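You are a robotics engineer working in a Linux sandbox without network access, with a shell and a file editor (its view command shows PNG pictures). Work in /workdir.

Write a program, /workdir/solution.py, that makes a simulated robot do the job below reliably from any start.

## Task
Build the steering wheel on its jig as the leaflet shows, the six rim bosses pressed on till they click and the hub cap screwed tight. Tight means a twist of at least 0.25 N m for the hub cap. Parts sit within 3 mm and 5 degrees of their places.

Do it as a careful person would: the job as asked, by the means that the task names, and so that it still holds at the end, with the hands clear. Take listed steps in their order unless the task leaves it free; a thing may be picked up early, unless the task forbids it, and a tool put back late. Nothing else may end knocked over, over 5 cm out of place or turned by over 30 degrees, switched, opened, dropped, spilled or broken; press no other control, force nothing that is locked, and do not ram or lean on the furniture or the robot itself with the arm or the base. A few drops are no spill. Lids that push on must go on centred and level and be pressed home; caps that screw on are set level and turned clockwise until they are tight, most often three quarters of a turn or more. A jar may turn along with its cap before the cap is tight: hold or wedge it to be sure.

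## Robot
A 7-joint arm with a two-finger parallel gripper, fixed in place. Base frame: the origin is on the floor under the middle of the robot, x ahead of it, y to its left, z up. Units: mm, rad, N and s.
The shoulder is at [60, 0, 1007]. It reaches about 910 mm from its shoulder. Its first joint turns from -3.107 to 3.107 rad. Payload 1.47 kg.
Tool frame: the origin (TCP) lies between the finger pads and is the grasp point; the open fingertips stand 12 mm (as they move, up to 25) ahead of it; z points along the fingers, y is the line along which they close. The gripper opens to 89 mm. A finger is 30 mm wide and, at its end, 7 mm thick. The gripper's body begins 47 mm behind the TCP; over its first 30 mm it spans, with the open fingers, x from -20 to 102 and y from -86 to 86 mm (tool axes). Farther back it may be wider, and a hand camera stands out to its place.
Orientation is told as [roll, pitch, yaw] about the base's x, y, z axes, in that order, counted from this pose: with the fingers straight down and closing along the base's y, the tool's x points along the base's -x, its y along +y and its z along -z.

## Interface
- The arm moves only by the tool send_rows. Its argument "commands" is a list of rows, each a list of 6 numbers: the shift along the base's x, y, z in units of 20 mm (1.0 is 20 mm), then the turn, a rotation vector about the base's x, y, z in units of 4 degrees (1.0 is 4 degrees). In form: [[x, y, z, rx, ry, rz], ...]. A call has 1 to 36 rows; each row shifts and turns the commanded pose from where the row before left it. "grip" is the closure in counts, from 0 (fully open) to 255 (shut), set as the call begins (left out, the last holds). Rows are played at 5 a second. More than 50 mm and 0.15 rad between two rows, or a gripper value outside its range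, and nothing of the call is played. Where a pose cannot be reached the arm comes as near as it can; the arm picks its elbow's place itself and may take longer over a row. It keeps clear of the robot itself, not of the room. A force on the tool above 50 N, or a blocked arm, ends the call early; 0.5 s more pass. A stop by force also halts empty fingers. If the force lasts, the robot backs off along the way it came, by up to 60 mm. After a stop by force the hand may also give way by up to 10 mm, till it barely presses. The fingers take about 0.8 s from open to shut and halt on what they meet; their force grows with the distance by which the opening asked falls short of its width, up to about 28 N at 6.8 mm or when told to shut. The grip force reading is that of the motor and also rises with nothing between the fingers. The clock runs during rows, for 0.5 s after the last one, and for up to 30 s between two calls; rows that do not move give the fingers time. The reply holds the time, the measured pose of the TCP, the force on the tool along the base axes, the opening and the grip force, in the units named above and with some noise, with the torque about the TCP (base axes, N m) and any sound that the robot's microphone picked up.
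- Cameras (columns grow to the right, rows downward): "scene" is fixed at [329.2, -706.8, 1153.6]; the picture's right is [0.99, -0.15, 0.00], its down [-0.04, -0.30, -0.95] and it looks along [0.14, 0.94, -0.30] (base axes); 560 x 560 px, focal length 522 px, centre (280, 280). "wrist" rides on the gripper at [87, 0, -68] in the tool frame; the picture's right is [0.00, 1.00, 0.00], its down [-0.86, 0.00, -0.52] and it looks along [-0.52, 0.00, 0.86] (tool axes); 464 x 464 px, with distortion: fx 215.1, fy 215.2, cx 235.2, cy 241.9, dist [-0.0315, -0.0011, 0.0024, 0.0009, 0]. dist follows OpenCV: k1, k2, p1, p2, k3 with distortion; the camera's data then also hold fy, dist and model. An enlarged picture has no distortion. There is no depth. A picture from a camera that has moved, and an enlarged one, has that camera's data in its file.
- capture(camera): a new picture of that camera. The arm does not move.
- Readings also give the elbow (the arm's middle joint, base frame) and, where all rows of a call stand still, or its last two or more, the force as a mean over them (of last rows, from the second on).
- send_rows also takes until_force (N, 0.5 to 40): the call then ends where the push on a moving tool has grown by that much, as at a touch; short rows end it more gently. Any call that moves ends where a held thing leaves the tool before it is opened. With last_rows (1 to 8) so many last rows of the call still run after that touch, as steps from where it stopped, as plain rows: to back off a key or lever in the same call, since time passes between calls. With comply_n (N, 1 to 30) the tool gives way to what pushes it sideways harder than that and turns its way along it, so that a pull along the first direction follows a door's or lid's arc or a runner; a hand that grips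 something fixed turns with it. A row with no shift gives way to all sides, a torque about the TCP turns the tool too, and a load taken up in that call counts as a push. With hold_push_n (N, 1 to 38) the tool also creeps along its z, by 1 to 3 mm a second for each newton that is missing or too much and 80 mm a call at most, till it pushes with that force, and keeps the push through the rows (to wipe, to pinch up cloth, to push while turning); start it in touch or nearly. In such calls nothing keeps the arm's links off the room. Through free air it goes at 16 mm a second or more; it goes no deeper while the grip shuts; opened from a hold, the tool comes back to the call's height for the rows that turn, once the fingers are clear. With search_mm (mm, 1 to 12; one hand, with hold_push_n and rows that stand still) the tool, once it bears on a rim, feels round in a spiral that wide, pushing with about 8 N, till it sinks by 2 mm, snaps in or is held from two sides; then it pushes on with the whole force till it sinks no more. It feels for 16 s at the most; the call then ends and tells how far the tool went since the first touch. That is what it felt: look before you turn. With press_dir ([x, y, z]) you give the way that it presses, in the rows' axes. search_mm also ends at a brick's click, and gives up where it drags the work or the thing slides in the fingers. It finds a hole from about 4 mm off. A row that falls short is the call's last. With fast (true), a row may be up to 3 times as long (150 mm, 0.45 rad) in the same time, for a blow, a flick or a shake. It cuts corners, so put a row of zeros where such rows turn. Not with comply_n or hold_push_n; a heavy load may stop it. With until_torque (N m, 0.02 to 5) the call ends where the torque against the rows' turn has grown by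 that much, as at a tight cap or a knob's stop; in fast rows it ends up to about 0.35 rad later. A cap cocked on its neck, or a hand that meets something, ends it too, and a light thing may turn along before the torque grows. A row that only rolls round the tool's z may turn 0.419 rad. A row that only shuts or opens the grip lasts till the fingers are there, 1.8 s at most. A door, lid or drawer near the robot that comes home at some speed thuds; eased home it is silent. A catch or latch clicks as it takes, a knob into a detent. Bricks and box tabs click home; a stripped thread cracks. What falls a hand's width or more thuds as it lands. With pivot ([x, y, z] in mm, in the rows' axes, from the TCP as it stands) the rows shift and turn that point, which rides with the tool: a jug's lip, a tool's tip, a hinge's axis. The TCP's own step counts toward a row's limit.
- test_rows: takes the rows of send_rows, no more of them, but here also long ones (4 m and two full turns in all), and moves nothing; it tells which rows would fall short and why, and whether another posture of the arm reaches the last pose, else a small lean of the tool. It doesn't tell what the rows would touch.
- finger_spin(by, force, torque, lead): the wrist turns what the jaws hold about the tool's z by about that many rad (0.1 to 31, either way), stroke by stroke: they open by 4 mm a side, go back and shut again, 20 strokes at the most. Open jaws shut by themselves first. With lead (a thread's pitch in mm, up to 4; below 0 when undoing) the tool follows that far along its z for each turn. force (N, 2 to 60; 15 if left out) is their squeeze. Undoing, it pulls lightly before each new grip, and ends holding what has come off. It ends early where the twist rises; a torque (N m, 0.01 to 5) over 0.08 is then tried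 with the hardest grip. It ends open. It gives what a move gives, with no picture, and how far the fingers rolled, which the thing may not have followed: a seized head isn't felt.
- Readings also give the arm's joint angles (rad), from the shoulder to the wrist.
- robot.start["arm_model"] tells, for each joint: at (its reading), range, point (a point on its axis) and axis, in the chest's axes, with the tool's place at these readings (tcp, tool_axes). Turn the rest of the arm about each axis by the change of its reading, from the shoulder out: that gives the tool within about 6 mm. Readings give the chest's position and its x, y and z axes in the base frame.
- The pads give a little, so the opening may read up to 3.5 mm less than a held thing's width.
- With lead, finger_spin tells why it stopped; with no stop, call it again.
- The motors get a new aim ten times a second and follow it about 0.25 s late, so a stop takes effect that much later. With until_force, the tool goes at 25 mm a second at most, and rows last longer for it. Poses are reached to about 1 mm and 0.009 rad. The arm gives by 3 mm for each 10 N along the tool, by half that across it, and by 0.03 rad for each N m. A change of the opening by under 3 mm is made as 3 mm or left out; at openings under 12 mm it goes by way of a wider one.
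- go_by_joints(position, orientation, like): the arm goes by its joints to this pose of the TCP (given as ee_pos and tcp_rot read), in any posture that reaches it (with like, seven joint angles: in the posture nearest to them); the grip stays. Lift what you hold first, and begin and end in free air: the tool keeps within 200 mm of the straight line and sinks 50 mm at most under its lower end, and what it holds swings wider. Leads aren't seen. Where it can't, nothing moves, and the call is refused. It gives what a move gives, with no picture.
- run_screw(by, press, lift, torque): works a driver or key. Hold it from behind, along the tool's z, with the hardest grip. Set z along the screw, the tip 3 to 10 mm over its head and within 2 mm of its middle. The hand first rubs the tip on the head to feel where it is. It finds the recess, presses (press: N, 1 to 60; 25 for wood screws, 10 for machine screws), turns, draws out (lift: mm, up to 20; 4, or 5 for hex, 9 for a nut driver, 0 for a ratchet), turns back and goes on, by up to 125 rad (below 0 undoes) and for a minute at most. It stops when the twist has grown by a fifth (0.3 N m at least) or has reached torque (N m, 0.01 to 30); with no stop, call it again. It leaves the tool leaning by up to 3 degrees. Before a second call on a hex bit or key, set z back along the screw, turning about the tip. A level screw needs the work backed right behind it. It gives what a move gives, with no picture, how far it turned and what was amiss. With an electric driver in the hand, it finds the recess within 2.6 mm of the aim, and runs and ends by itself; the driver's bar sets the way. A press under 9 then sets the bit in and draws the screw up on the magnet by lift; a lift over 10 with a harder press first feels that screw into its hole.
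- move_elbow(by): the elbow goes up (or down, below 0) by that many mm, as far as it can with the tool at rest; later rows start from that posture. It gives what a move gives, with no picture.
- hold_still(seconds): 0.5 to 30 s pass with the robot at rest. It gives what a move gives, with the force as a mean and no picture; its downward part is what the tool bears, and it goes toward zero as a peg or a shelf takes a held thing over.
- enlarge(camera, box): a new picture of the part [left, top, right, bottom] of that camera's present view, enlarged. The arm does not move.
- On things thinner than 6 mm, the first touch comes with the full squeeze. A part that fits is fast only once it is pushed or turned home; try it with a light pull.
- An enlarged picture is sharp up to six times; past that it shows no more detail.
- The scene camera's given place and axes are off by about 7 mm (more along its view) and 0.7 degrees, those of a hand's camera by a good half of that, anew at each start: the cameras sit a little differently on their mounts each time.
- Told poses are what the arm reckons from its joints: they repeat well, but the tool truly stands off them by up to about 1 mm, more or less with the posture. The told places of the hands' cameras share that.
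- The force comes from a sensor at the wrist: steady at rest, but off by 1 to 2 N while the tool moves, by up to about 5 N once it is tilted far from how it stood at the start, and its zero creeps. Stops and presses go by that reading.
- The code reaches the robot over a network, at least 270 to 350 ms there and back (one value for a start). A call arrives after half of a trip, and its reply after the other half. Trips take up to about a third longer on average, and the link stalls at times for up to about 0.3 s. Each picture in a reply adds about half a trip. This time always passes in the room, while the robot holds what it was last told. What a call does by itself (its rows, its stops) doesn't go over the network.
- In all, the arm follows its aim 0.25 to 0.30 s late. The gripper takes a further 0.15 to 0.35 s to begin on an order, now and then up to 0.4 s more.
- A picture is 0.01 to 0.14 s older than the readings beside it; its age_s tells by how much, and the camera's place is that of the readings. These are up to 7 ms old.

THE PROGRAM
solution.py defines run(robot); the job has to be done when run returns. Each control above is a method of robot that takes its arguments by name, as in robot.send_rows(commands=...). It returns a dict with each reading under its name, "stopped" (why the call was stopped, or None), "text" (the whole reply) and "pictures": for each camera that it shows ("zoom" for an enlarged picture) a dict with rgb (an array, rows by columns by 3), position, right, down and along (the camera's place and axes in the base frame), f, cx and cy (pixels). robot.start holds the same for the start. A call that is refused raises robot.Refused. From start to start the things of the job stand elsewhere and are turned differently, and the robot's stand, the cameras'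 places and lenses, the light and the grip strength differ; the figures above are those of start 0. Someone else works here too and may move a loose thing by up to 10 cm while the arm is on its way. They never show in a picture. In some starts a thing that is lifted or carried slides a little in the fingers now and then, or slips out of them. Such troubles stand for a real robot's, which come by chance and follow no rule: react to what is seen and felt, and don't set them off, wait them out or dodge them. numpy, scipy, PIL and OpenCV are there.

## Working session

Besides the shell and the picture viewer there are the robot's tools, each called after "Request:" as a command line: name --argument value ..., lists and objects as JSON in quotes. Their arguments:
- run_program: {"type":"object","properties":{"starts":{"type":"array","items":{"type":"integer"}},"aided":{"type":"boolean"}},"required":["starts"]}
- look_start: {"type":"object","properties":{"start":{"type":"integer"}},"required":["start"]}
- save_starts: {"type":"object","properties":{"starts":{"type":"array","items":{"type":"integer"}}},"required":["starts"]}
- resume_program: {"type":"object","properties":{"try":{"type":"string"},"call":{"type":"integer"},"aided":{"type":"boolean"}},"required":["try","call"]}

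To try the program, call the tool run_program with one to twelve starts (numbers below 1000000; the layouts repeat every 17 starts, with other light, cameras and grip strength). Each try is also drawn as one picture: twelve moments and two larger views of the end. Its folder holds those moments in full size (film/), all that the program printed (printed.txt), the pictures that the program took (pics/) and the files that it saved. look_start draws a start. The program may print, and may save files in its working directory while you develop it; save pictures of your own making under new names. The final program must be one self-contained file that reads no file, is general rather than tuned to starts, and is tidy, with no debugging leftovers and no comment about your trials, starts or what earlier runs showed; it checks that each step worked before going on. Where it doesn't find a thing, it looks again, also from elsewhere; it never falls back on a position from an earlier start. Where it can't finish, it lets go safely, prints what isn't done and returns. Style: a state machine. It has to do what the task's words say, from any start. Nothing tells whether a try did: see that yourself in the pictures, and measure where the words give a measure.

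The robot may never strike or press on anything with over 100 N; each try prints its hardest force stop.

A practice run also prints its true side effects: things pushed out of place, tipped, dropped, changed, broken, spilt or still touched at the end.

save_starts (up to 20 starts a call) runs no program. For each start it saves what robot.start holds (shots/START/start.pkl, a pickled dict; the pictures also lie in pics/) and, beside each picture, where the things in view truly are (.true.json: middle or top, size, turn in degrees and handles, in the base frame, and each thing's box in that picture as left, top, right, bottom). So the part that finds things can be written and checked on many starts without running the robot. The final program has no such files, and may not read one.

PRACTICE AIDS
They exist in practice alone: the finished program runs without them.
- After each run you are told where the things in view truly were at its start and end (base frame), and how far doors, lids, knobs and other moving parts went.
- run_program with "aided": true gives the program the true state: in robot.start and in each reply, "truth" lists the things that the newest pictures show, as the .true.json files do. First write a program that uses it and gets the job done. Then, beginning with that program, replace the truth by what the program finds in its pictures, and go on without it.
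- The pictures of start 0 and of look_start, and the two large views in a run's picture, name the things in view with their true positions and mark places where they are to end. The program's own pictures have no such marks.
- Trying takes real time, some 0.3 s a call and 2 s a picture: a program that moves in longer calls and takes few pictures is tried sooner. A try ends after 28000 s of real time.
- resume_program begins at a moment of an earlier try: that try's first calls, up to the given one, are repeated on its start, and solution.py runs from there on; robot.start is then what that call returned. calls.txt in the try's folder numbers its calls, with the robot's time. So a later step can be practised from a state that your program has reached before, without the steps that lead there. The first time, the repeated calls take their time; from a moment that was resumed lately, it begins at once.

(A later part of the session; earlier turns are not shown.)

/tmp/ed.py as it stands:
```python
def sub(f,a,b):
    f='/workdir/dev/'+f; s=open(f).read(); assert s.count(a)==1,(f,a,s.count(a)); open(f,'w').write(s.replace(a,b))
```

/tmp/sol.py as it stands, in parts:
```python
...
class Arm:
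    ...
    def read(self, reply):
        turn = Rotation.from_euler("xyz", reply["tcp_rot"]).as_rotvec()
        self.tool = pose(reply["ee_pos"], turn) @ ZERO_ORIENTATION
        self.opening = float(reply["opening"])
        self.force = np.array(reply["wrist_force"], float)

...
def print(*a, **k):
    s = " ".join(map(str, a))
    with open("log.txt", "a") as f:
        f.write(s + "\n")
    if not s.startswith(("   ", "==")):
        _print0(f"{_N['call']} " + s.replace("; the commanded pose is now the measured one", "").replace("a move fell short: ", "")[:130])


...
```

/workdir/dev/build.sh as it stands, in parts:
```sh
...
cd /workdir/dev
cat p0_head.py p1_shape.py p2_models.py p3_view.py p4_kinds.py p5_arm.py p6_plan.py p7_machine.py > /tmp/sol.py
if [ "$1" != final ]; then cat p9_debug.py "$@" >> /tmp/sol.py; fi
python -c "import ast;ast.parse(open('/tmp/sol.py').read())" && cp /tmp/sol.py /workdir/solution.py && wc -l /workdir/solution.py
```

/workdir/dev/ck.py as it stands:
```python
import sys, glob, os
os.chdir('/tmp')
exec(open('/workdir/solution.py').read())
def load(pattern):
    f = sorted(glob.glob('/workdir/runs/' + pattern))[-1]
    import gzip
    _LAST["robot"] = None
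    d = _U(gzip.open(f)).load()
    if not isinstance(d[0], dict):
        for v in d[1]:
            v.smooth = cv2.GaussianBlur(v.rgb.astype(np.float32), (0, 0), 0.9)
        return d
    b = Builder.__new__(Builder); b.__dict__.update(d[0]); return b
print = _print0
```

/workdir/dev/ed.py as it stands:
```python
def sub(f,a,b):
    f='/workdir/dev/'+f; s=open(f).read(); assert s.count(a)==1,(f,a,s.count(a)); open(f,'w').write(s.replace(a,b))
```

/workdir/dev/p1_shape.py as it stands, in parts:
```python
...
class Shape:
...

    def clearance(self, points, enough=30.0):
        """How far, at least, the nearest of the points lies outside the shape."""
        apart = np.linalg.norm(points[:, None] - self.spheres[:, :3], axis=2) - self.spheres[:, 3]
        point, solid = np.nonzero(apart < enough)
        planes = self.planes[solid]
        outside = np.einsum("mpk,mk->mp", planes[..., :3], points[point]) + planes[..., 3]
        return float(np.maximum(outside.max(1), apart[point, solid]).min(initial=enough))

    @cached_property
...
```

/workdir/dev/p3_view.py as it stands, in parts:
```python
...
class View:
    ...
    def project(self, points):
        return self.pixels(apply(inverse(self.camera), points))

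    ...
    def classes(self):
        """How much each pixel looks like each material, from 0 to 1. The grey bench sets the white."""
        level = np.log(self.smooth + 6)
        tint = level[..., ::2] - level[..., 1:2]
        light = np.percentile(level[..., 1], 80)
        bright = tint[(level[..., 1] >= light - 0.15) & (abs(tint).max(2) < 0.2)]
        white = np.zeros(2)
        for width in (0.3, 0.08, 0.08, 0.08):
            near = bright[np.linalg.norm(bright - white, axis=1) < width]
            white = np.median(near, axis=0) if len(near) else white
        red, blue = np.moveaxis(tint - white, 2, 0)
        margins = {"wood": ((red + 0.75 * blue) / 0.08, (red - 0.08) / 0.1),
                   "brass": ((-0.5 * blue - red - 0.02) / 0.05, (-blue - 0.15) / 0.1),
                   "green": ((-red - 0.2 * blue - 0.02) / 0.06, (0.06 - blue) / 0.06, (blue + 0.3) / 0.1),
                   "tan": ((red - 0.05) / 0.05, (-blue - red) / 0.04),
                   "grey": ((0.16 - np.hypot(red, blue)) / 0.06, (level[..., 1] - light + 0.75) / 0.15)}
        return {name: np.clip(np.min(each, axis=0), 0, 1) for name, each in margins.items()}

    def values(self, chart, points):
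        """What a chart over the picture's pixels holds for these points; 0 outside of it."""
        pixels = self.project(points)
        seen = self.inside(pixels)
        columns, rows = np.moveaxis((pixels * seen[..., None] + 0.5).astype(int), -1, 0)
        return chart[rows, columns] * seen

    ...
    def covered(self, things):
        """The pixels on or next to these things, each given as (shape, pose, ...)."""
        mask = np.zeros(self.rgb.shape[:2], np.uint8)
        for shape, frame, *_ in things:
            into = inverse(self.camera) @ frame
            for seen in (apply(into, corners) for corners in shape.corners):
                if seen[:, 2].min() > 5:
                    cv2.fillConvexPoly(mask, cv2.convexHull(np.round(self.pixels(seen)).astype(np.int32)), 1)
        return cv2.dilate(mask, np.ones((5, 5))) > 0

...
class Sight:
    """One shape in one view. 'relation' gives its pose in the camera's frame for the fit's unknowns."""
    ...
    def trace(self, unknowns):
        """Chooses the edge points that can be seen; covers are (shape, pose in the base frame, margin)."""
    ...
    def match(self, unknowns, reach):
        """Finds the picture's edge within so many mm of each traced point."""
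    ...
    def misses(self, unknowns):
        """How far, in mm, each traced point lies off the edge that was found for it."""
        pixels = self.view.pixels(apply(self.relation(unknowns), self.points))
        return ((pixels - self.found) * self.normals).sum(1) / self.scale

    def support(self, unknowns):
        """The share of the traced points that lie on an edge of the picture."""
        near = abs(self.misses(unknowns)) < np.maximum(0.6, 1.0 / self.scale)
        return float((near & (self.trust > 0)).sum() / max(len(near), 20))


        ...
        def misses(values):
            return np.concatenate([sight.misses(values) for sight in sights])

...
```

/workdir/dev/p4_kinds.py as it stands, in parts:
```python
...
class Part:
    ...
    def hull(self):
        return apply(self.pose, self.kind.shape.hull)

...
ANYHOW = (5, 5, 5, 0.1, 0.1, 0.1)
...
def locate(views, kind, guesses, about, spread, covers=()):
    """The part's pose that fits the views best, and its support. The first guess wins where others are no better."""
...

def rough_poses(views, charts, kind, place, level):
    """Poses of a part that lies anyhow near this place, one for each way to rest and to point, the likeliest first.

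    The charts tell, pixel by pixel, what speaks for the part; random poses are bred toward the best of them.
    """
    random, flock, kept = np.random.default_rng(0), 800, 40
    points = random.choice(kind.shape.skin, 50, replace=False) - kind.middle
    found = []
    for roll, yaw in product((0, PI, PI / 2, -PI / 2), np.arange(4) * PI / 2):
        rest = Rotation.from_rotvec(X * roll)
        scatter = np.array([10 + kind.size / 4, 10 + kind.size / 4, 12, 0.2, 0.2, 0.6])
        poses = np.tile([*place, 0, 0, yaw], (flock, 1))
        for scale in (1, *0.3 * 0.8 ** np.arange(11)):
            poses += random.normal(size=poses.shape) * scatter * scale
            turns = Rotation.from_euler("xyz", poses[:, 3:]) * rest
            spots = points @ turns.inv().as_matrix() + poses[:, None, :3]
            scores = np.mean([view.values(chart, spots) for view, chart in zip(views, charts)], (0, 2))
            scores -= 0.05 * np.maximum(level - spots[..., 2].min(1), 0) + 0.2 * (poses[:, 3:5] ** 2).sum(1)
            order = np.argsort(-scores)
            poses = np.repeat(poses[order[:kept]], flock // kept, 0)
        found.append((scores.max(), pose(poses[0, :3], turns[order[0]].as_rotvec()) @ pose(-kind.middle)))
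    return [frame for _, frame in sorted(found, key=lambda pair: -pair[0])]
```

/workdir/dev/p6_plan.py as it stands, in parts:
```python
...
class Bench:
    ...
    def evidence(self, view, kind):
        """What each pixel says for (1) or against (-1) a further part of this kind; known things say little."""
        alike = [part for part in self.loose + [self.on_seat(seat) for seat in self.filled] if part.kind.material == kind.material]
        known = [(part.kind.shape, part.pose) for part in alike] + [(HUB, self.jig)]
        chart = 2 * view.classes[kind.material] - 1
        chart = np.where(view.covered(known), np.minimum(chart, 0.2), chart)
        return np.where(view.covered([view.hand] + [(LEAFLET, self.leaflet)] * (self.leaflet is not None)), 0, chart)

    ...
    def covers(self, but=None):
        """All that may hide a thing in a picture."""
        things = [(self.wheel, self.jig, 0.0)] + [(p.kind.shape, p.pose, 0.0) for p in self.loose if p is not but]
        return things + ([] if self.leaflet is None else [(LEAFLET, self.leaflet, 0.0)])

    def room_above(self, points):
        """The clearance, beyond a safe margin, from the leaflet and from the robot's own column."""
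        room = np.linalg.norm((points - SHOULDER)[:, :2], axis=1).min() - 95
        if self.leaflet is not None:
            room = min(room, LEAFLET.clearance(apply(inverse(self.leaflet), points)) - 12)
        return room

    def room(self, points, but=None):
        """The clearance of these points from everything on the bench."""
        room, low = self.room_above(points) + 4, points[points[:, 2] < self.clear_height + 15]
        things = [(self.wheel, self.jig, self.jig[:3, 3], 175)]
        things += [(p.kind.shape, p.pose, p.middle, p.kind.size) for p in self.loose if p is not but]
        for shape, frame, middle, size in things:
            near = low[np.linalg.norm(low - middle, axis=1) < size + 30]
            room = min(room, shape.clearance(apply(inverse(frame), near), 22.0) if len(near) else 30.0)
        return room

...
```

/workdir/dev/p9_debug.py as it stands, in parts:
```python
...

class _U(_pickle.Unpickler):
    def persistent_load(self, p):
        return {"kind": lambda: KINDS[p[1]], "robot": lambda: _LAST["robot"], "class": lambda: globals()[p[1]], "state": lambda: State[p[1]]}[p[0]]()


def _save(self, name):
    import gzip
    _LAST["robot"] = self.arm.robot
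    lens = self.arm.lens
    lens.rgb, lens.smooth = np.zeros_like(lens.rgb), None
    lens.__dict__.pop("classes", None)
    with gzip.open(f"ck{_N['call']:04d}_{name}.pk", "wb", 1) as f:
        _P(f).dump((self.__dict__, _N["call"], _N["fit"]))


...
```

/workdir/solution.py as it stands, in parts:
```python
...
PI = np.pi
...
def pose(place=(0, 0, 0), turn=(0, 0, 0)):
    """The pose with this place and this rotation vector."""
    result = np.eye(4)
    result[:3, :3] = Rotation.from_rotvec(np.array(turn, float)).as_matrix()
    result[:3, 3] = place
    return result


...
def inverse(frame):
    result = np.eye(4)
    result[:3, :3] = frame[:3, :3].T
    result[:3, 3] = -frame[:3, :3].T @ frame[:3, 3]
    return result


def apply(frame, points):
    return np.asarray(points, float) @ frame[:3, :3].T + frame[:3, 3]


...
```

View /tmp/m.png

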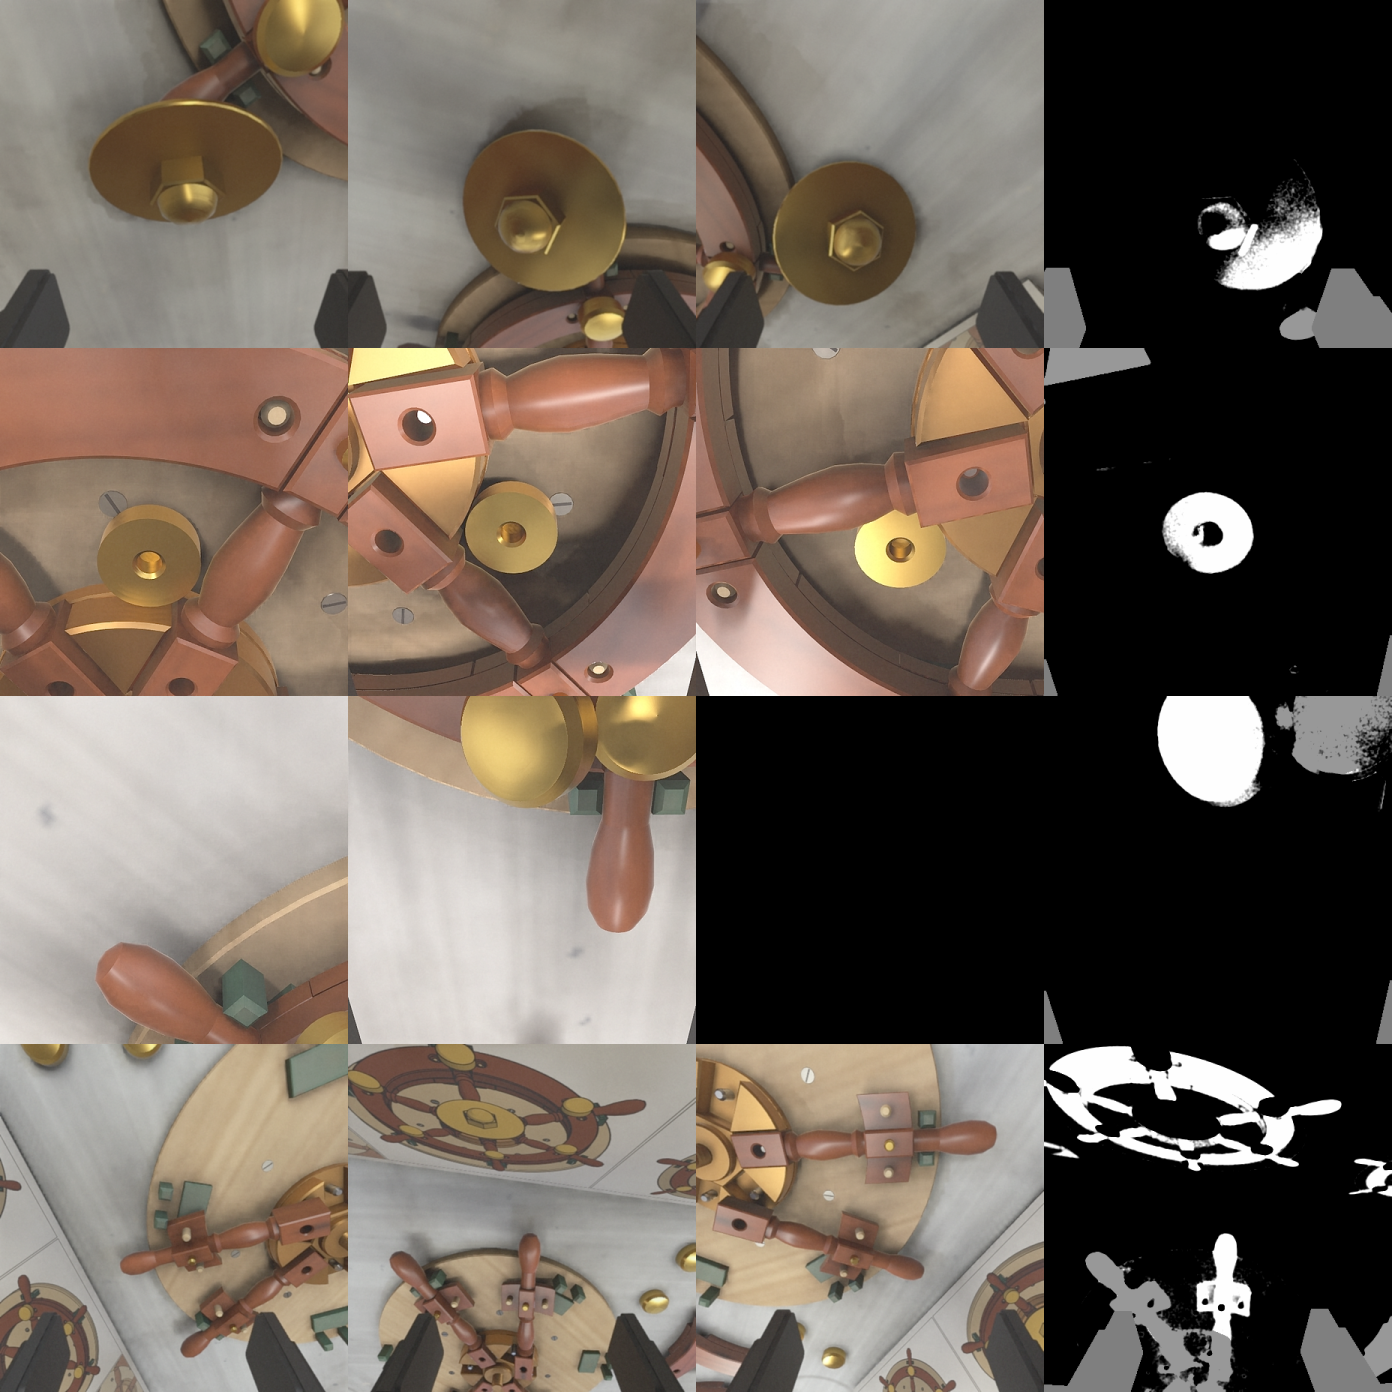

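```bash
cd /workdir/runs; f() { grep -v "^   fit.* wheel" $1/log.txt | awk -v n="$2" '$0 ~ n {print NR; exit}' ; }; for s in 024_start1 024_start3 024_start5; do echo "#### $s"; grep -v "^   fit.* wheel" $s/log.txt | grep -m1 -B16 -A3 "^PARK" | cut -c1-260; done; grep -m1 -B3 "^SEEK: a move" 024_start4/log.txt | cut -c1-330;  grep -m1 -B3 "^SEEK: a move" 024_start1/log.txt | cut -c1-330; grep -m1 -B3 "^LOOK: a move" 024_start4/log.txt | cut -c1-330
```

```text
#### 024_start1
== seek real 307 
== survey real 307 
== choose real 307 
== look real 307 spoke at [530.88  22.79 766.19] r471 fetch True lean 11 twist -0.05 open 32 site [68.5  0.  17.2]
   #171 t310 send_ 18 {'grip': 1} p[521.   30.1 858.9] F[ 0.2  0.5 -0.8] Mz0.01 op88.9 q7 0.819 
   fit109 spoke sup 0.66 n253 try1/4 d[ 0.99 -1.3   0.  ] r[-0.    0.   -0.08] at[439.79  22.58 796.12] h0 up-0.980
== grip real 315 
   #173 t313 send_ 3 {'grip': 163} p[514.2  26.2 820.5] F[ 0.1  0.5 -0.3] Mz0.01 op31.8 q7 0.838 
   fit110 spoke sup 0.60 n260 try0/4 d[-0.23  0.22  0.  ] r[-0.    0.   -0.13] at[439.57  23.   796.12] h-0 up-0.980
   #175 t316 send_ 8 {'until_force': 6} p[508.4  23.7 791.3] F[ 0.   0.3 -0.3] Mz0.01 op31.8 q7 0.85 
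   #176 t318 send_ 1 {'grip': 254} p[508.4  23.6 791.4] F[ 0.   0.3 -0.3] Mz0.0 op17.1 q7 0.85 
   #177 t320 send_ 4 {} p[508.4  23.3 823.3] F[-0.2  0.4 -0.8] Mz0.01 op17.1 q7 0.838 
== carry real 323 
   fit111 spoke sup 0.58 n186 try22/25 d[-0.43 -0.38 11.22] r[-1.06 -1.2   0.76] at[437.67  22.57 818.63] h-1 up-0.974
== park real 325 
   #179 t325 send_ 30 {} p[404.9 147.7 918.6] F[-0.7 -1.2 -1.1] Mz0.15 op17.1 q7 2.051 out of reach, approached as far as the arm can: row 14 (row 14: the arm would meet the robot's body; short by 10.0 mm and 0.105 rad)
PARK: a move fell short: None
== recover real 330 
   #180 t326 send_ 2 {} p[405.3 147.1 923.5] F[-0.7 -1.1 -0.9] Mz0.14 op17.1 q7 2.04 
== carry real 331 
#### 024_start3
== seek real 591 
== survey real 591 
== choose real 591 
== look real 591 spoke at [415.62 316.28 791.14] r476 fetch True lean 0 twist 1.52 open 34 site [32.97 -0.05  3.  ]
   #277 t572 send_ 9 {'grip': 1} p[369.4 359.7 875.7] F[-0.6  0.2  0.5] Mz0.0 op88.5 q7 -0.84 
   fit219 spoke sup 0.92 n406 try0/1 d[ 0.05 -0.25  0.  ] r[0.   0.   0.04] at[346.21 382.18 777.93] h-44 up1.000
== grip real 597 
   #279 t575 send_ 3 {'grip': 158} p[369.8 359.2 835.7] F[-0.5  0.5  0.1] Mz-0.02 op33.5 q7 -0.812 
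   fit220 spoke sup 0.87 n345 try0/4 d[-0.45  0.02  0.  ] r[ 0.    0.   -0.02] at[345.77 382.22 777.93] h-44 up1.000
   #281 t578 send_ 8 {'until_force': 6} p[369.5 359.1 805.7] F[-0.1  0.   0.5] Mz-0.01 op33.5 q7 -0.787 
   #282 t580 send_ 1 {'grip': 254} p[369.5 359.1 805.8] F[ 0.  -0.1  0.7] Mz-0.01 op18.0 q7 -0.787 
   #283 t581 send_ 4 {} p[369.9 358.8 838.4] F[-0.2  0.4  0.3] Mz-0.02 op18.0 q7 -0.81 
== carry real 605 
   fit221 spoke sup 0.85 n166 try0/4 d[ 0.1  -0.66 -0.61] r[-0.05  0.32  0.33] at[345.88 381.78 811.33] h-44 up1.000
== park real 606 
   #285 t584 send_ 9 {} p[202.3 432.5 831.1] F[0.1 0.1 0. ] Mz-0.01 op18.0 q7 0.014 out of reach, approached as far as the arm can: row 6 (row 6: joint 1 at its end (1 is at the shoulder); short by 12.0 mm and 0.017 rad)
PARK: a move fell short: None
== recover real 610 
   #286 t586 send_ 2 {} p[202.6 432.7 836.2] F[-0.5  0.1  0.2] Mz-0.01 op18.0 q7 0.009 
== carry real 612 
#### 024_start5
   #583 t913 send_ 4 {'grip': 1} p[521.3 229.4 836.1] F[-0.1  0.5  0.3] Mz-0.01 op88.8 q7 0.883 
   fit290 boss sup 0.99 n114 try0/1 d[ 0.01 -0.07  0.  ] r[ 0.   -0.   -0.01] at[521.98 228.81 751.97] h-168 up-1.000
== choose real 1083 
== look real 1083 rim boss at [521.98 228.81 745.97] r516 fetch True lean 0 twist -0.75 open 34 site [-0.   0.  10.7]
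   #585 t915 send_ 3 {'grip': 1} p[521.8 228.3 836.2] F[0.1 0.3 0.3] Mz-0.01 op88.8 q7 0.869 
   fit291 boss sup 0.99 n113 try0/1 d[ 0.09 -0.17  0.  ] r[ 0.   -0.   -0.01] at[522.07 228.64 751.97] h-2 up-1.000
== grip real 1085 
   #587 t918 send_ 4 {'grip': 158} p[522.  228.2 795.5] F[0.2 0.3 0.3] Mz-0.01 op33.9 q7 1.353 
   fit292 boss sup 0.98 n118 try0/1 d[0.11 0.08 0.  ] r[-0. -0. -0.] at[522.19 228.72 751.97] h-30 up-1.000
   #589 t921 send_ 8 {'until_force': 6} p[521.9 229.4 766.1] F[0.2 0.3 0.4] Mz-0.01 op33.9 q7 1.368 
   #590 t922 send_ 1 {'grip': 254} p[521.9 229.3 766.3] F[0.1 0.4 0.6] Mz-0.01 op26.9 q7 1.368 
   #591 t924 send_ 4 {} p[521.7 228.7 798.8] F[ 0.1  0.3 -0.3] Mz-0.01 op26.9 q7 1.347 
== carry real 1092 
   fit293 boss sup 1.00 n90 try0/1 d[ 0.01  0.21 -0.78] r[-0.    0.2   0.01] at[522.16 227.56 785.09] h-30 up-1.000
== park real 1093 
   #593 t932 send_ 36 {} p[488.8 148.9 935.7] F[-3.8 -1.7  1.3] Mz-0.51 op26.9 q7 0.756 the wrist leant on something, up to 79 N | hardest press of base, trunk or arm so far: 37 N | stops so far: 1 | stopped in row 25: the arm was blocked; the commanded pose i
PARK: a move fell short: stopped in row 25: the arm was blocked; the commanded pose is now the measured one
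== recover real 1101 
   #594 t933 send_ 2 {} p[489.9 149.2 939.7] F[-3.5 -1.7  1.5] Mz-0.47 op26.9 q7 0.759 the wrist leant on something, up to 8 N | hardest press of base, trunk or arm so far: 37 N | stops so far: 1
== carry real 1102 
   fit95 spoke sup 0.03 n242 try0/2 d[ 0.3  -0.64 -0.  ] r[ 0.    0.   -1.11] at[309.59 512.1  740.67] h-147 up1.000
== seek real 196 
   #128 t203 send_ 26 {'grip': 1} p[-86.  268.9 920.6] F[0.4 0.5 0. ] Mz0.0 op88.8 q7 1.41 out of reach, approached as far as the arm can: row 15 (row 15: the arm would meet the robot's body; short by 8.0 mm and 0.017 rad)
SEEK: a move fell short: None
== seek real 271 
== seek real 271 
   #158 t272 send_ 26 {'grip': 1} p[-124.3  302.9  904. ] F[ 0.   0.3 -0.4] Mz0.01 op88.9 q7 1.625 out of reach, approached as far as the arm can: row 18 (row 18: the arm would meet the robot's body; short by 22.0 mm and 0.017 rad)
SEEK: a move fell short: None
== choose real 302 
== look real 302 spoke at [371.6  499.14 753.67] r588 fetch False lean 0 twist -1.10 open 32 site [68.5  0.   3. ]
   #183 t311 send_ 23 {'grip': 1} p[450.1 442.4 848.2] F[ 0.4  0.1 -0.1] Mz-0.02 op88.8 q7 0.517 out of reach, approached as far as the arm can: row 14 (row 14: joint 1 at its end (1 is at the shoulder); short by 6.0 mm and 0.052 rad)
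LOOK: a move fell short: None
```

```bash
cd /workdir/runs; head -c 600 024_start4/calls.txt; echo; python - <<'F'
import pickle, numpy as np
s=pickle.load(open('/workdir/shots/0/start.pkl','rb'))
m=s['arm_model']; print(m if len(str(m))<2500 else str(m)[:2500])
F
```

```text
1 0.2 s capture
2 4.0 s go_by_joints
3 4.4 s enlarge
4 10.1 s send_rows
5 10.5 s enlarge
6 13.8 s send_rows
7 14.3 s enlarge
8 17.5 s send_rows
9 17.9 s enlarge
10 21.1 s send_rows
11 21.4 s enlarge
12 24.6 s send_rows
13 24.9 s enlarge
14 32.2 s send_rows
15 33.3 s send_rows
16 36.2 s send_rows
17 39.8 s send_rows
18 40.1 s enlarge
19 42.9 s send_rows
20 43.2 s enlarge
21 45.2 s enlarge
22 45.9 s enlarge
23 46.6 s enlarge
24 47.2 s enlarge
25 47.7 s enlarge
26 48.4 s enlarge
27 49.3 s enlarge
28 49.9 s enlarge
29 50.4 s enlarge
30 50.9 s enlarge
31 51.4 s enlarge
32 51.9 s enlarge
33 52.5 s e
{'at': [-1.57341, -0.90181, 0.83165, 2.00469, 0.63687, 1.79245, 2.32548], 'range': [[-3.05433, 3.05433], [-2.02458, 2.05949], [-3.05433, 3.05433], [-0.05236, 3.15905], [-3.05433, 3.05433], [-1.65806, 3.10669], [-3.05433, 3.05433]], 'point': [[60.0, 0.0, 0.0], [60.0, 0.0, 0.0], [60.6, 229.8, 181.7], [99.3, 207.8, 209.5], [352.6, 5.9, 345.2], [352.6, 5.9, 345.2], [404.6, -49.3, 248.1]], 'axis': [[0.0, 0.0, 1.0], [1.0, -0.0025, 0.0], [0.002, 0.7844, 0.6202], [0.6748, 0.4566, -0.5797], [0.6687, -0.7106, 0.2187], [0.7281, 0.6854, 0.0007], [-0.0003, 0.0013, -1.0]], 'slides': [False, False, False, False, False, False, False], 'tcp': [404.6, -49.1, 98.3], 'tool_axes': [[-1.0, -0.0006, 0.0003], [-0.0005, 1.0, 0.0013], [-0.0003, 0.0013, -1.0]]}
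```

```bash
cd /workdir/dev; cat > /tmp/v2.py <<'F'
exec(open('/workdir/dev/ck.py').read())
files=[f for f in sorted(glob.glob('/workdir/runs/02*/seek*.pk')) if not ('024_start4' in f and int(f[-7:-3])>200)]
ims=[]
for i,f in enumerate(files):
    B,views,kind,place=load(f[len('/workdir/runs/'):])
    v=views[len(views)//2]
    im=cv2.resize(np.clip((v.rgb/255.)**0.75*255,0,255).astype(np.uint8),(174,174),interpolation=cv2.INTER_AREA)
    cv2.putText(im,f"{i} {kind.name.split()[-1][:4]} {len(views)}",(2,14),0,0.5,(0,0,255),2); ims.append(im)
while len(ims)%9: ims.append(np.zeros_like(ims[0]))
cv2.imwrite('/tmp/m.png',np.vstack([np.hstack(ims[i:i+9]) for i in range(0,len(ims),9)])[...,::-1])
open('/tmp/cases.txt','w').write('\n'.join(f[len('/workdir/runs/'):] for f in files))
F
python /tmp/v2.py
```

```text
(no output)
```

View /tmp/m.png

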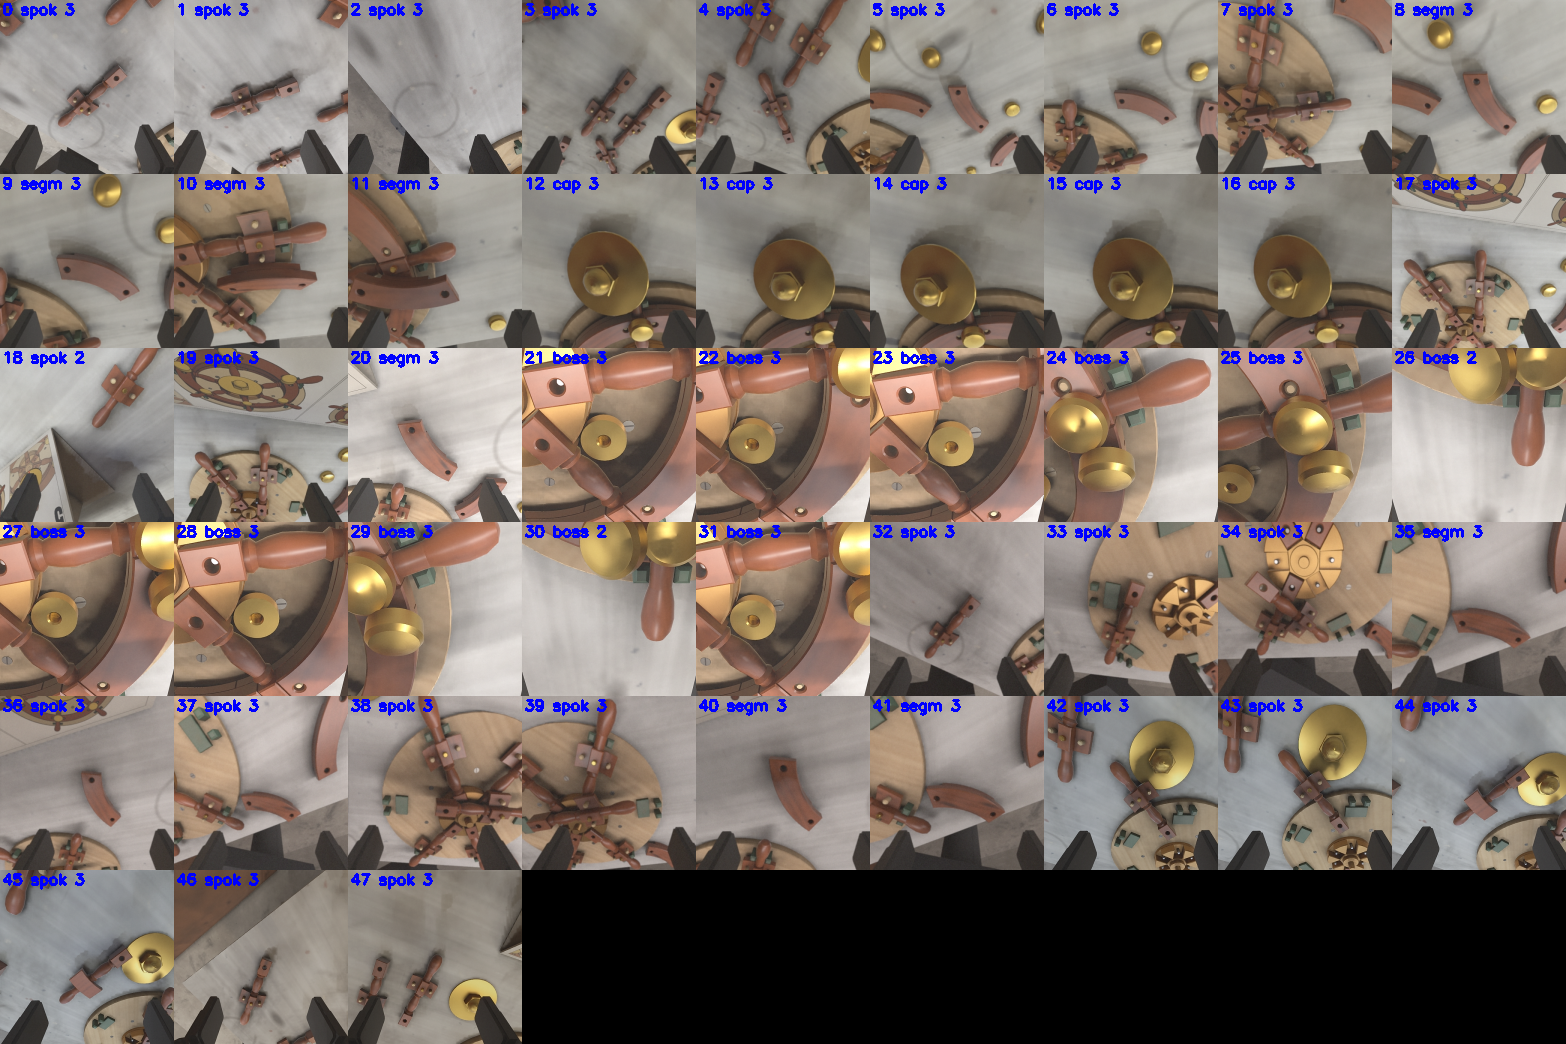

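```bash
cd /workdir/dev; cat > /tmp/e1.py <<'F'
from ed import sub
sub('p1_shape.py','''    def clearance(self, points, enough=30.0):
        """How far, at least, the nearest of the points lies outside the shape."""
        apart = np.linalg.norm(points[:, None] - self.spheres[:, :3], axis=2) - self.spheres[:, 3]
        point, solid = np.nonzero(apart < enough)
        planes = self.planes[solid]
        outside = np.einsum("mpk,mk->mp", planes[..., :3], points[point]) + planes[..., 3]
        return float(np.maximum(outside.max(1), apart[point, solid]).min(initial=enough))
''','''    def clearances(self, points, enough=30.0):
        """How far, at least, each of the points lies outside the shape."""
        apart = np.linalg.norm(points[:, None] - self.spheres[:, :3], axis=2) - self.spheres[:, 3]
        point, solid = np.nonzero(apart < enough)
        planes = self.planes[solid]
        outside = np.einsum("mpk,mk->mp", planes[..., :3], points[point]) + planes[..., 3]
        apart[point, solid] = np.maximum(outside.max(1), apart[point, solid])
        return apart.min(1, initial=enough)
''')
sub('p6_plan.py','LEAFLET.clearance(apply(inverse(self.leaflet), points)) - 12','LEAFLET.clearances(apply(inverse(self.leaflet), points)).min() - 12')
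sub('p6_plan.py','room = min(room, shape.clearance(apply(inverse(frame), near), 22.0) if len(near) else 30.0)','room = shape.clearances(apply(inverse(frame), near), 22.0).min(initial=room)')
sub('p3_view.py','''                if seen[:, 2].min() > 5:
                    cv2.fillConvexPoly(''','''                if seen[:, 2].min() < 20:
                    seen = np.linspace(seen[:, None], seen[None], 12).reshape(-1, 3)
                    seen = seen[seen[:, 2] > 20]
                if len(seen):
                    cv2.fillConvexPoly(''')
sub('p3_view.py','''                   "green":''','''                   "bronze": ((-0.62 * blue - red) / 0.05, (-blue - 0.45) / 0.15),
                   "green":''')
s=open('p4_kinds.py').read()
a=s.index('def rough_poses')
s=s[:a]+'''def rough_poses(views, charts, kind, place, level):
    """Poses of a part that lies anyhow near this place, one for each way to rest and to point, the likeliest first.

    The charts tell, pixel by pixel, what speaks for the part. Random poses are bred toward those
    that have much of it at points in the part and little at points just round it.
    """
    random, flock, kept = np.random.default_rng(0), 600, 30
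    points = random.uniform(kind.shape.hull.min(0) - 7, kind.shape.hull.max(0) + 7, (4000, 3))
    apart = kind.shape.clearances(points)
    points = np.vstack([points[apart < 0][:60], points[(apart > 2) & (apart < 7)][:60]]) - kind.middle
    weights = np.repeat([1, -0.7], 60) / 60
    found = []
    for roll, yaw in product((0, PI, PI / 2, -PI / 2), np.arange(4) * PI / 2):
        rest = Rotation.from_rotvec(X * roll)
        scatter = np.array([10 + kind.size / 4, 10 + kind.size / 4, 12, 0.25, 0.25, 0.6])
        poses = np.tile([*place, 0, 0, yaw], (flock, 1))
        for scale in (1, *0.4 * 0.8 ** np.arange(13)):
            poses += random.normal(size=poses.shape) * scatter * scale
            turns = Rotation.from_euler("xyz", poses[:, 3:]) * rest
            spots = points @ turns.inv().as_matrix() + poses[:, None, :3]
            scores = np.mean([view.values(chart, spots) @ weights for view, chart in zip(views, charts)], 0)
            scores -= 0.05 * np.maximum(level - spots[:, :60, 2].min(1), 0) + 0.1 * (poses[:, 3:5] ** 2).sum(1)
            order = np.argsort(-scores)
            poses = np.repeat(poses[order[:kept]], flock // kept, 0)
        found.append((scores.max(), pose(poses[0, :3], turns[order[0]].as_rotvec()) @ pose(-kind.middle)))
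    return sorted(found, key=lambda pair: -pair[0])
'''
open('p4_kinds.py','w').write(s)
sub('p6_plan.py','''        chart = 2 * view.classes[kind.material] - 1
''','''        chart = 2 * np.maximum(view.classes[kind.material], view.classes["bronze"] * (kind.material == "brass")) - 1
''')
F
python /tmp/e1.py; ./build.sh final; cat > /tmp/v3.py <<'F'
import sys,glob,os,time,pickle
src=open('/workdir/solution.py').read()
exec(src)
dbg=open('/workdir/dev/p9_debug.py').read()
_pickle=pickle; _LAST={'robot':None}
exec(dbg[dbg.index('class _U('):dbg.index('def _save')])
np.set_printoptions(suppress=True,precision=2,linewidth=200)
import gzip
CASES=open('/tmp/cases.txt').read().split()
def case(i):
    d=_U(gzip.open('/workdir/runs/'+CASES[i])).load()
    for v in d[1]: v.smooth=cv2.GaussianBlur(v.rgb.astype(np.float32),(0,0),0.9)
    return d
def overlay(B,views,kind,frame,text,size=232):
    ims=[]
    for v in views:
        s=Sight(v,kind.shape,lambda x:inverse(v.camera)@frame,[v.hand,*B.covers()]); s.trace(0); s.match(0,0.8)
        im=np.clip((v.rgb/255.)**0.75*255,0,255).astype(np.uint8)
        px=v.project(apply(frame,kind.shape.hull)); c=(px.min(0)+px.max(0))/2; h=np.ptp(px,axis=0).max()*0.6+5
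        k=size/(2*h); im=cv2.warpAffine(im,np.array([[k,0,size/2-k*c[0]],[0,k,size/2-k*c[1]]]),(size,size))
        if len(s.points):
            for p,t,e,sc in zip(s.place(0)[0],s.trust,abs(s.misses(0)),s.scale):
                cv2.circle(im,tuple(np.round(((p-c)*k+size/2)*16).astype(int).tolist()),10,(0,255,0) if t>0 and e<max(.6,1/sc) else (255,0,255),-1,cv2.LINE_AA,4)
        cv2.putText(im,text+' %.2f'%s.support(0),(2,14),0,0.5,(255,255,0),1); ims.append(im); text=''
    return np.hstack((ims+[np.zeros_like(ims[0])]*2)[:3])
def sheet(ims,cols=2):
    while len(ims)%cols: ims.append(np.zeros_like(ims[0]))
    cv2.imwrite('/tmp/m.png',np.vstack([np.hstack(ims[i:i+cols]) for i in range(0,len(ims),cols)])[...,::-1])
F
cat > /tmp/v4.py <<'F'
exec(open('/tmp/v3.py').read())
ims=[]
for i in map(int,sys.argv[1:]):
    B,views,kind,place=case(i); t=time.time()
    charts=[cv2.GaussianBlur(np.float32(B.evidence(v,kind)),(0,0),2.5) for v in views]
    R=rough_poses(views,charts,kind,place,B.level); t1=time.time()-t
    out=[]
    for sc,f in R[:10]:
        g,s=locate(views,kind,[f],pose(apply(f,kind.middle)),ANYHOW,B.covers()); out.append((s,sc,f,g))
    best=max(out,key=lambda o:o[0])
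    print(i,kind.name,'%.1f %.1f'%(t1,time.time()-t),' '.join('%.2f/%+.1f>%.2f/%+.1f'%(sc,f[2,2],s,g[2,2]) for s,sc,f,g in out))
    ims.append(overlay(B,views,kind,best[3],str(i)))
sheet(ims)
F
python /tmp/v4.py 7 10 12 13 17 19 21 24 29 38 42 44
```

```text
1730 /workdir/solution.py
7 spoke 3.1 6.3 0.69/+0.9>0.62/+1.0 0.69/+0.9>0.62/+1.0 0.68/-0.3>0.33/-0.4 0.68/-0.4>0.33/-0.4 0.66/+0.3>0.25/+0.2 0.66/+0.2>0.21/+0.2 0.64/+0.0>0.24/-0.1 0.64/+0.1>0.24/-0.1 0.61/-0.1>0.22/-0.0 0.61/-0.1>0.24/-0.2
10 rim segment 3.0 6.1 0.89/+0.9>0.23/+0.9 0.89/+0.9>0.24/+0.9 0.89/+1.0>0.70/+0.8 0.89/+1.0>0.70/+0.8 0.87/-1.0>0.43/-0.8 0.87/-1.0>0.43/-0.8 0.87/-1.0>0.22/-1.0 0.87/-1.0>0.22/-1.0 0.72/+0.6>0.10/+0.7 0.72/+0.6>0.11/+0.7
12 hub cap 2.9 6.0 0.55/-0.9>0.13/-0.9 0.55/-1.0>0.08/-1.0 0.55/-1.0>0.12/-1.0 0.53/+0.9>0.71/+0.9 0.52/+1.0>0.71/+0.9 0.52/-0.5>0.23/-0.6 0.52/-1.0>0.59/-0.9 0.51/+0.9>0.71/+0.9 0.50/+1.0>0.71/+0.9 0.49/-0.5>0.16/-0.5
13 hub cap 3.1 6.0 0.61/-0.9>0.10/-0.9 0.61/-0.9>0.10/-0.9 0.61/-1.0>0.05/-1.0 0.60/-0.9>0.08/-0.9 0.55/+0.9>0.70/+0.9 0.55/+0.9>0.69/+0.9 0.55/+1.0>0.75/+0.9 0.55/+0.9>0.68/+0.9 0.50/-0.4>0.04/-0.3 0.49/-0.1>0.18/-0.2
17 spoke 2.9 7.0 0.77/+0.3>0.48/+0.1 0.76/-0.0>0.45/+0.1 0.75/-0.2>0.51/-0.1 0.74/-0.2>0.23/-0.1 0.74/-0.2>0.21/-0.2 0.74/+1.0>0.77/+1.0 0.72/+1.0>0.77/+1.0 0.70/-0.1>0.20/-0.1 0.69/+1.0>0.77/+1.0 0.64/-1.0>0.40/-1.0
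19 spoke 2.8 7.8 0.73/+0.1>0.49/+0.1 0.72/+0.0>0.49/+0.1 0.72/+0.0>0.55/+0.0 0.71/-0.2>0.19/-0.3 0.71/+1.0>0.71/+1.0 0.71/+1.0>0.79/+1.0 0.69/-0.2>0.19/-0.3 0.67/-0.4>0.42/-0.4 0.67/-0.4>0.38/-0.4 0.67/+1.0>0.79/+1.0
21 rim boss 2.7 3.7 1.12/-0.1>0.21/-0.1 1.12/-0.1>0.19/-0.1 1.12/+0.3>0.17/+0.3 1.12/-0.1>0.22/-0.1 1.12/+0.3>0.16/+0.3 1.12/-0.1>0.19/-0.1 1.12/-0.2>0.23/-0.1 1.10/+0.1>0.18/+0.1 1.10/+1.0>0.53/-1.0 1.09/+1.0>0.42/+1.0
24 rim boss 2.8 4.2 1.10/+0.1>0.28/+0.1 1.10/+0.5>0.26/+0.5 1.10/-0.1>0.21/-0.1 1.09/+0.6>0.31/+0.5 1.09/-0.1>0.17/-0.0 1.08/-0.5>0.35/-0.6 1.06/+0.4>0.25/+0.4 1.06/-0.1>0.28/-0.1 1.04/-0.7>0.32/-0.7 1.04/-0.7>0.35/-0.7
29 rim boss 2.8 4.2 1.10/+0.4>0.37/+0.4 1.09/-0.6>0.30/-0.6 1.08/+0.5>0.20/+0.5 1.08/+0.2>0.32/+0.3 1.08/+0.2>0.31/+0.3 1.07/+0.8>0.19/+0.8 1.06/+0.8>0.33/+0.8 1.06/-0.3>0.26/-0.3 1.06/-0.3>0.30/-0.3 1.05/+0.2>0.33/+0.3
38 spoke 2.9 5.7 0.47/-0.1>0.24/-0.2 0.46/+1.0>0.72/+1.0 0.45/-1.0>0.29/-1.0 0.45/-1.0>0.28/-1.0 0.43/+0.2>0.27/+0.3 0.43/+0.1>0.24/+0.0 0.43/+0.1>0.28/+0.0 0.42/-0.1>0.27/-0.1 0.42/-0.1>0.27/-0.1 0.41/-0.3>0.22/-0.3
42 spoke 3.2 7.3 0.90/+1.0>0.80/+1.0 0.90/+1.0>0.80/+1.0 0.85/-0.5>0.45/-0.5 0.84/+0.3>0.29/+0.2 0.84/+0.3>0.31/+0.2 0.83/-0.4>0.49/-0.4 0.83/+0.4>0.29/+0.5 0.83/-1.0>0.61/-1.0 0.82/-1.0>0.59/-1.0 0.82/-1.0>0.60/-1.0
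44 spoke 3.0 7.3 0.93/-1.0>0.78/-1.0 0.93/-1.0>0.78/-1.0 0.86/+0.9>0.38/+1.0 0.86/+1.0>0.40/+1.0 0.85/+1.0>0.39/+1.0 0.84/-0.5>0.37/-0.6 0.82/-0.5>0.38/-0.6 0.81/+0.1>0.20/+0.1 0.80/+0.0>0.19/+0.0 0.80/-0.2>0.22/-0.3
```

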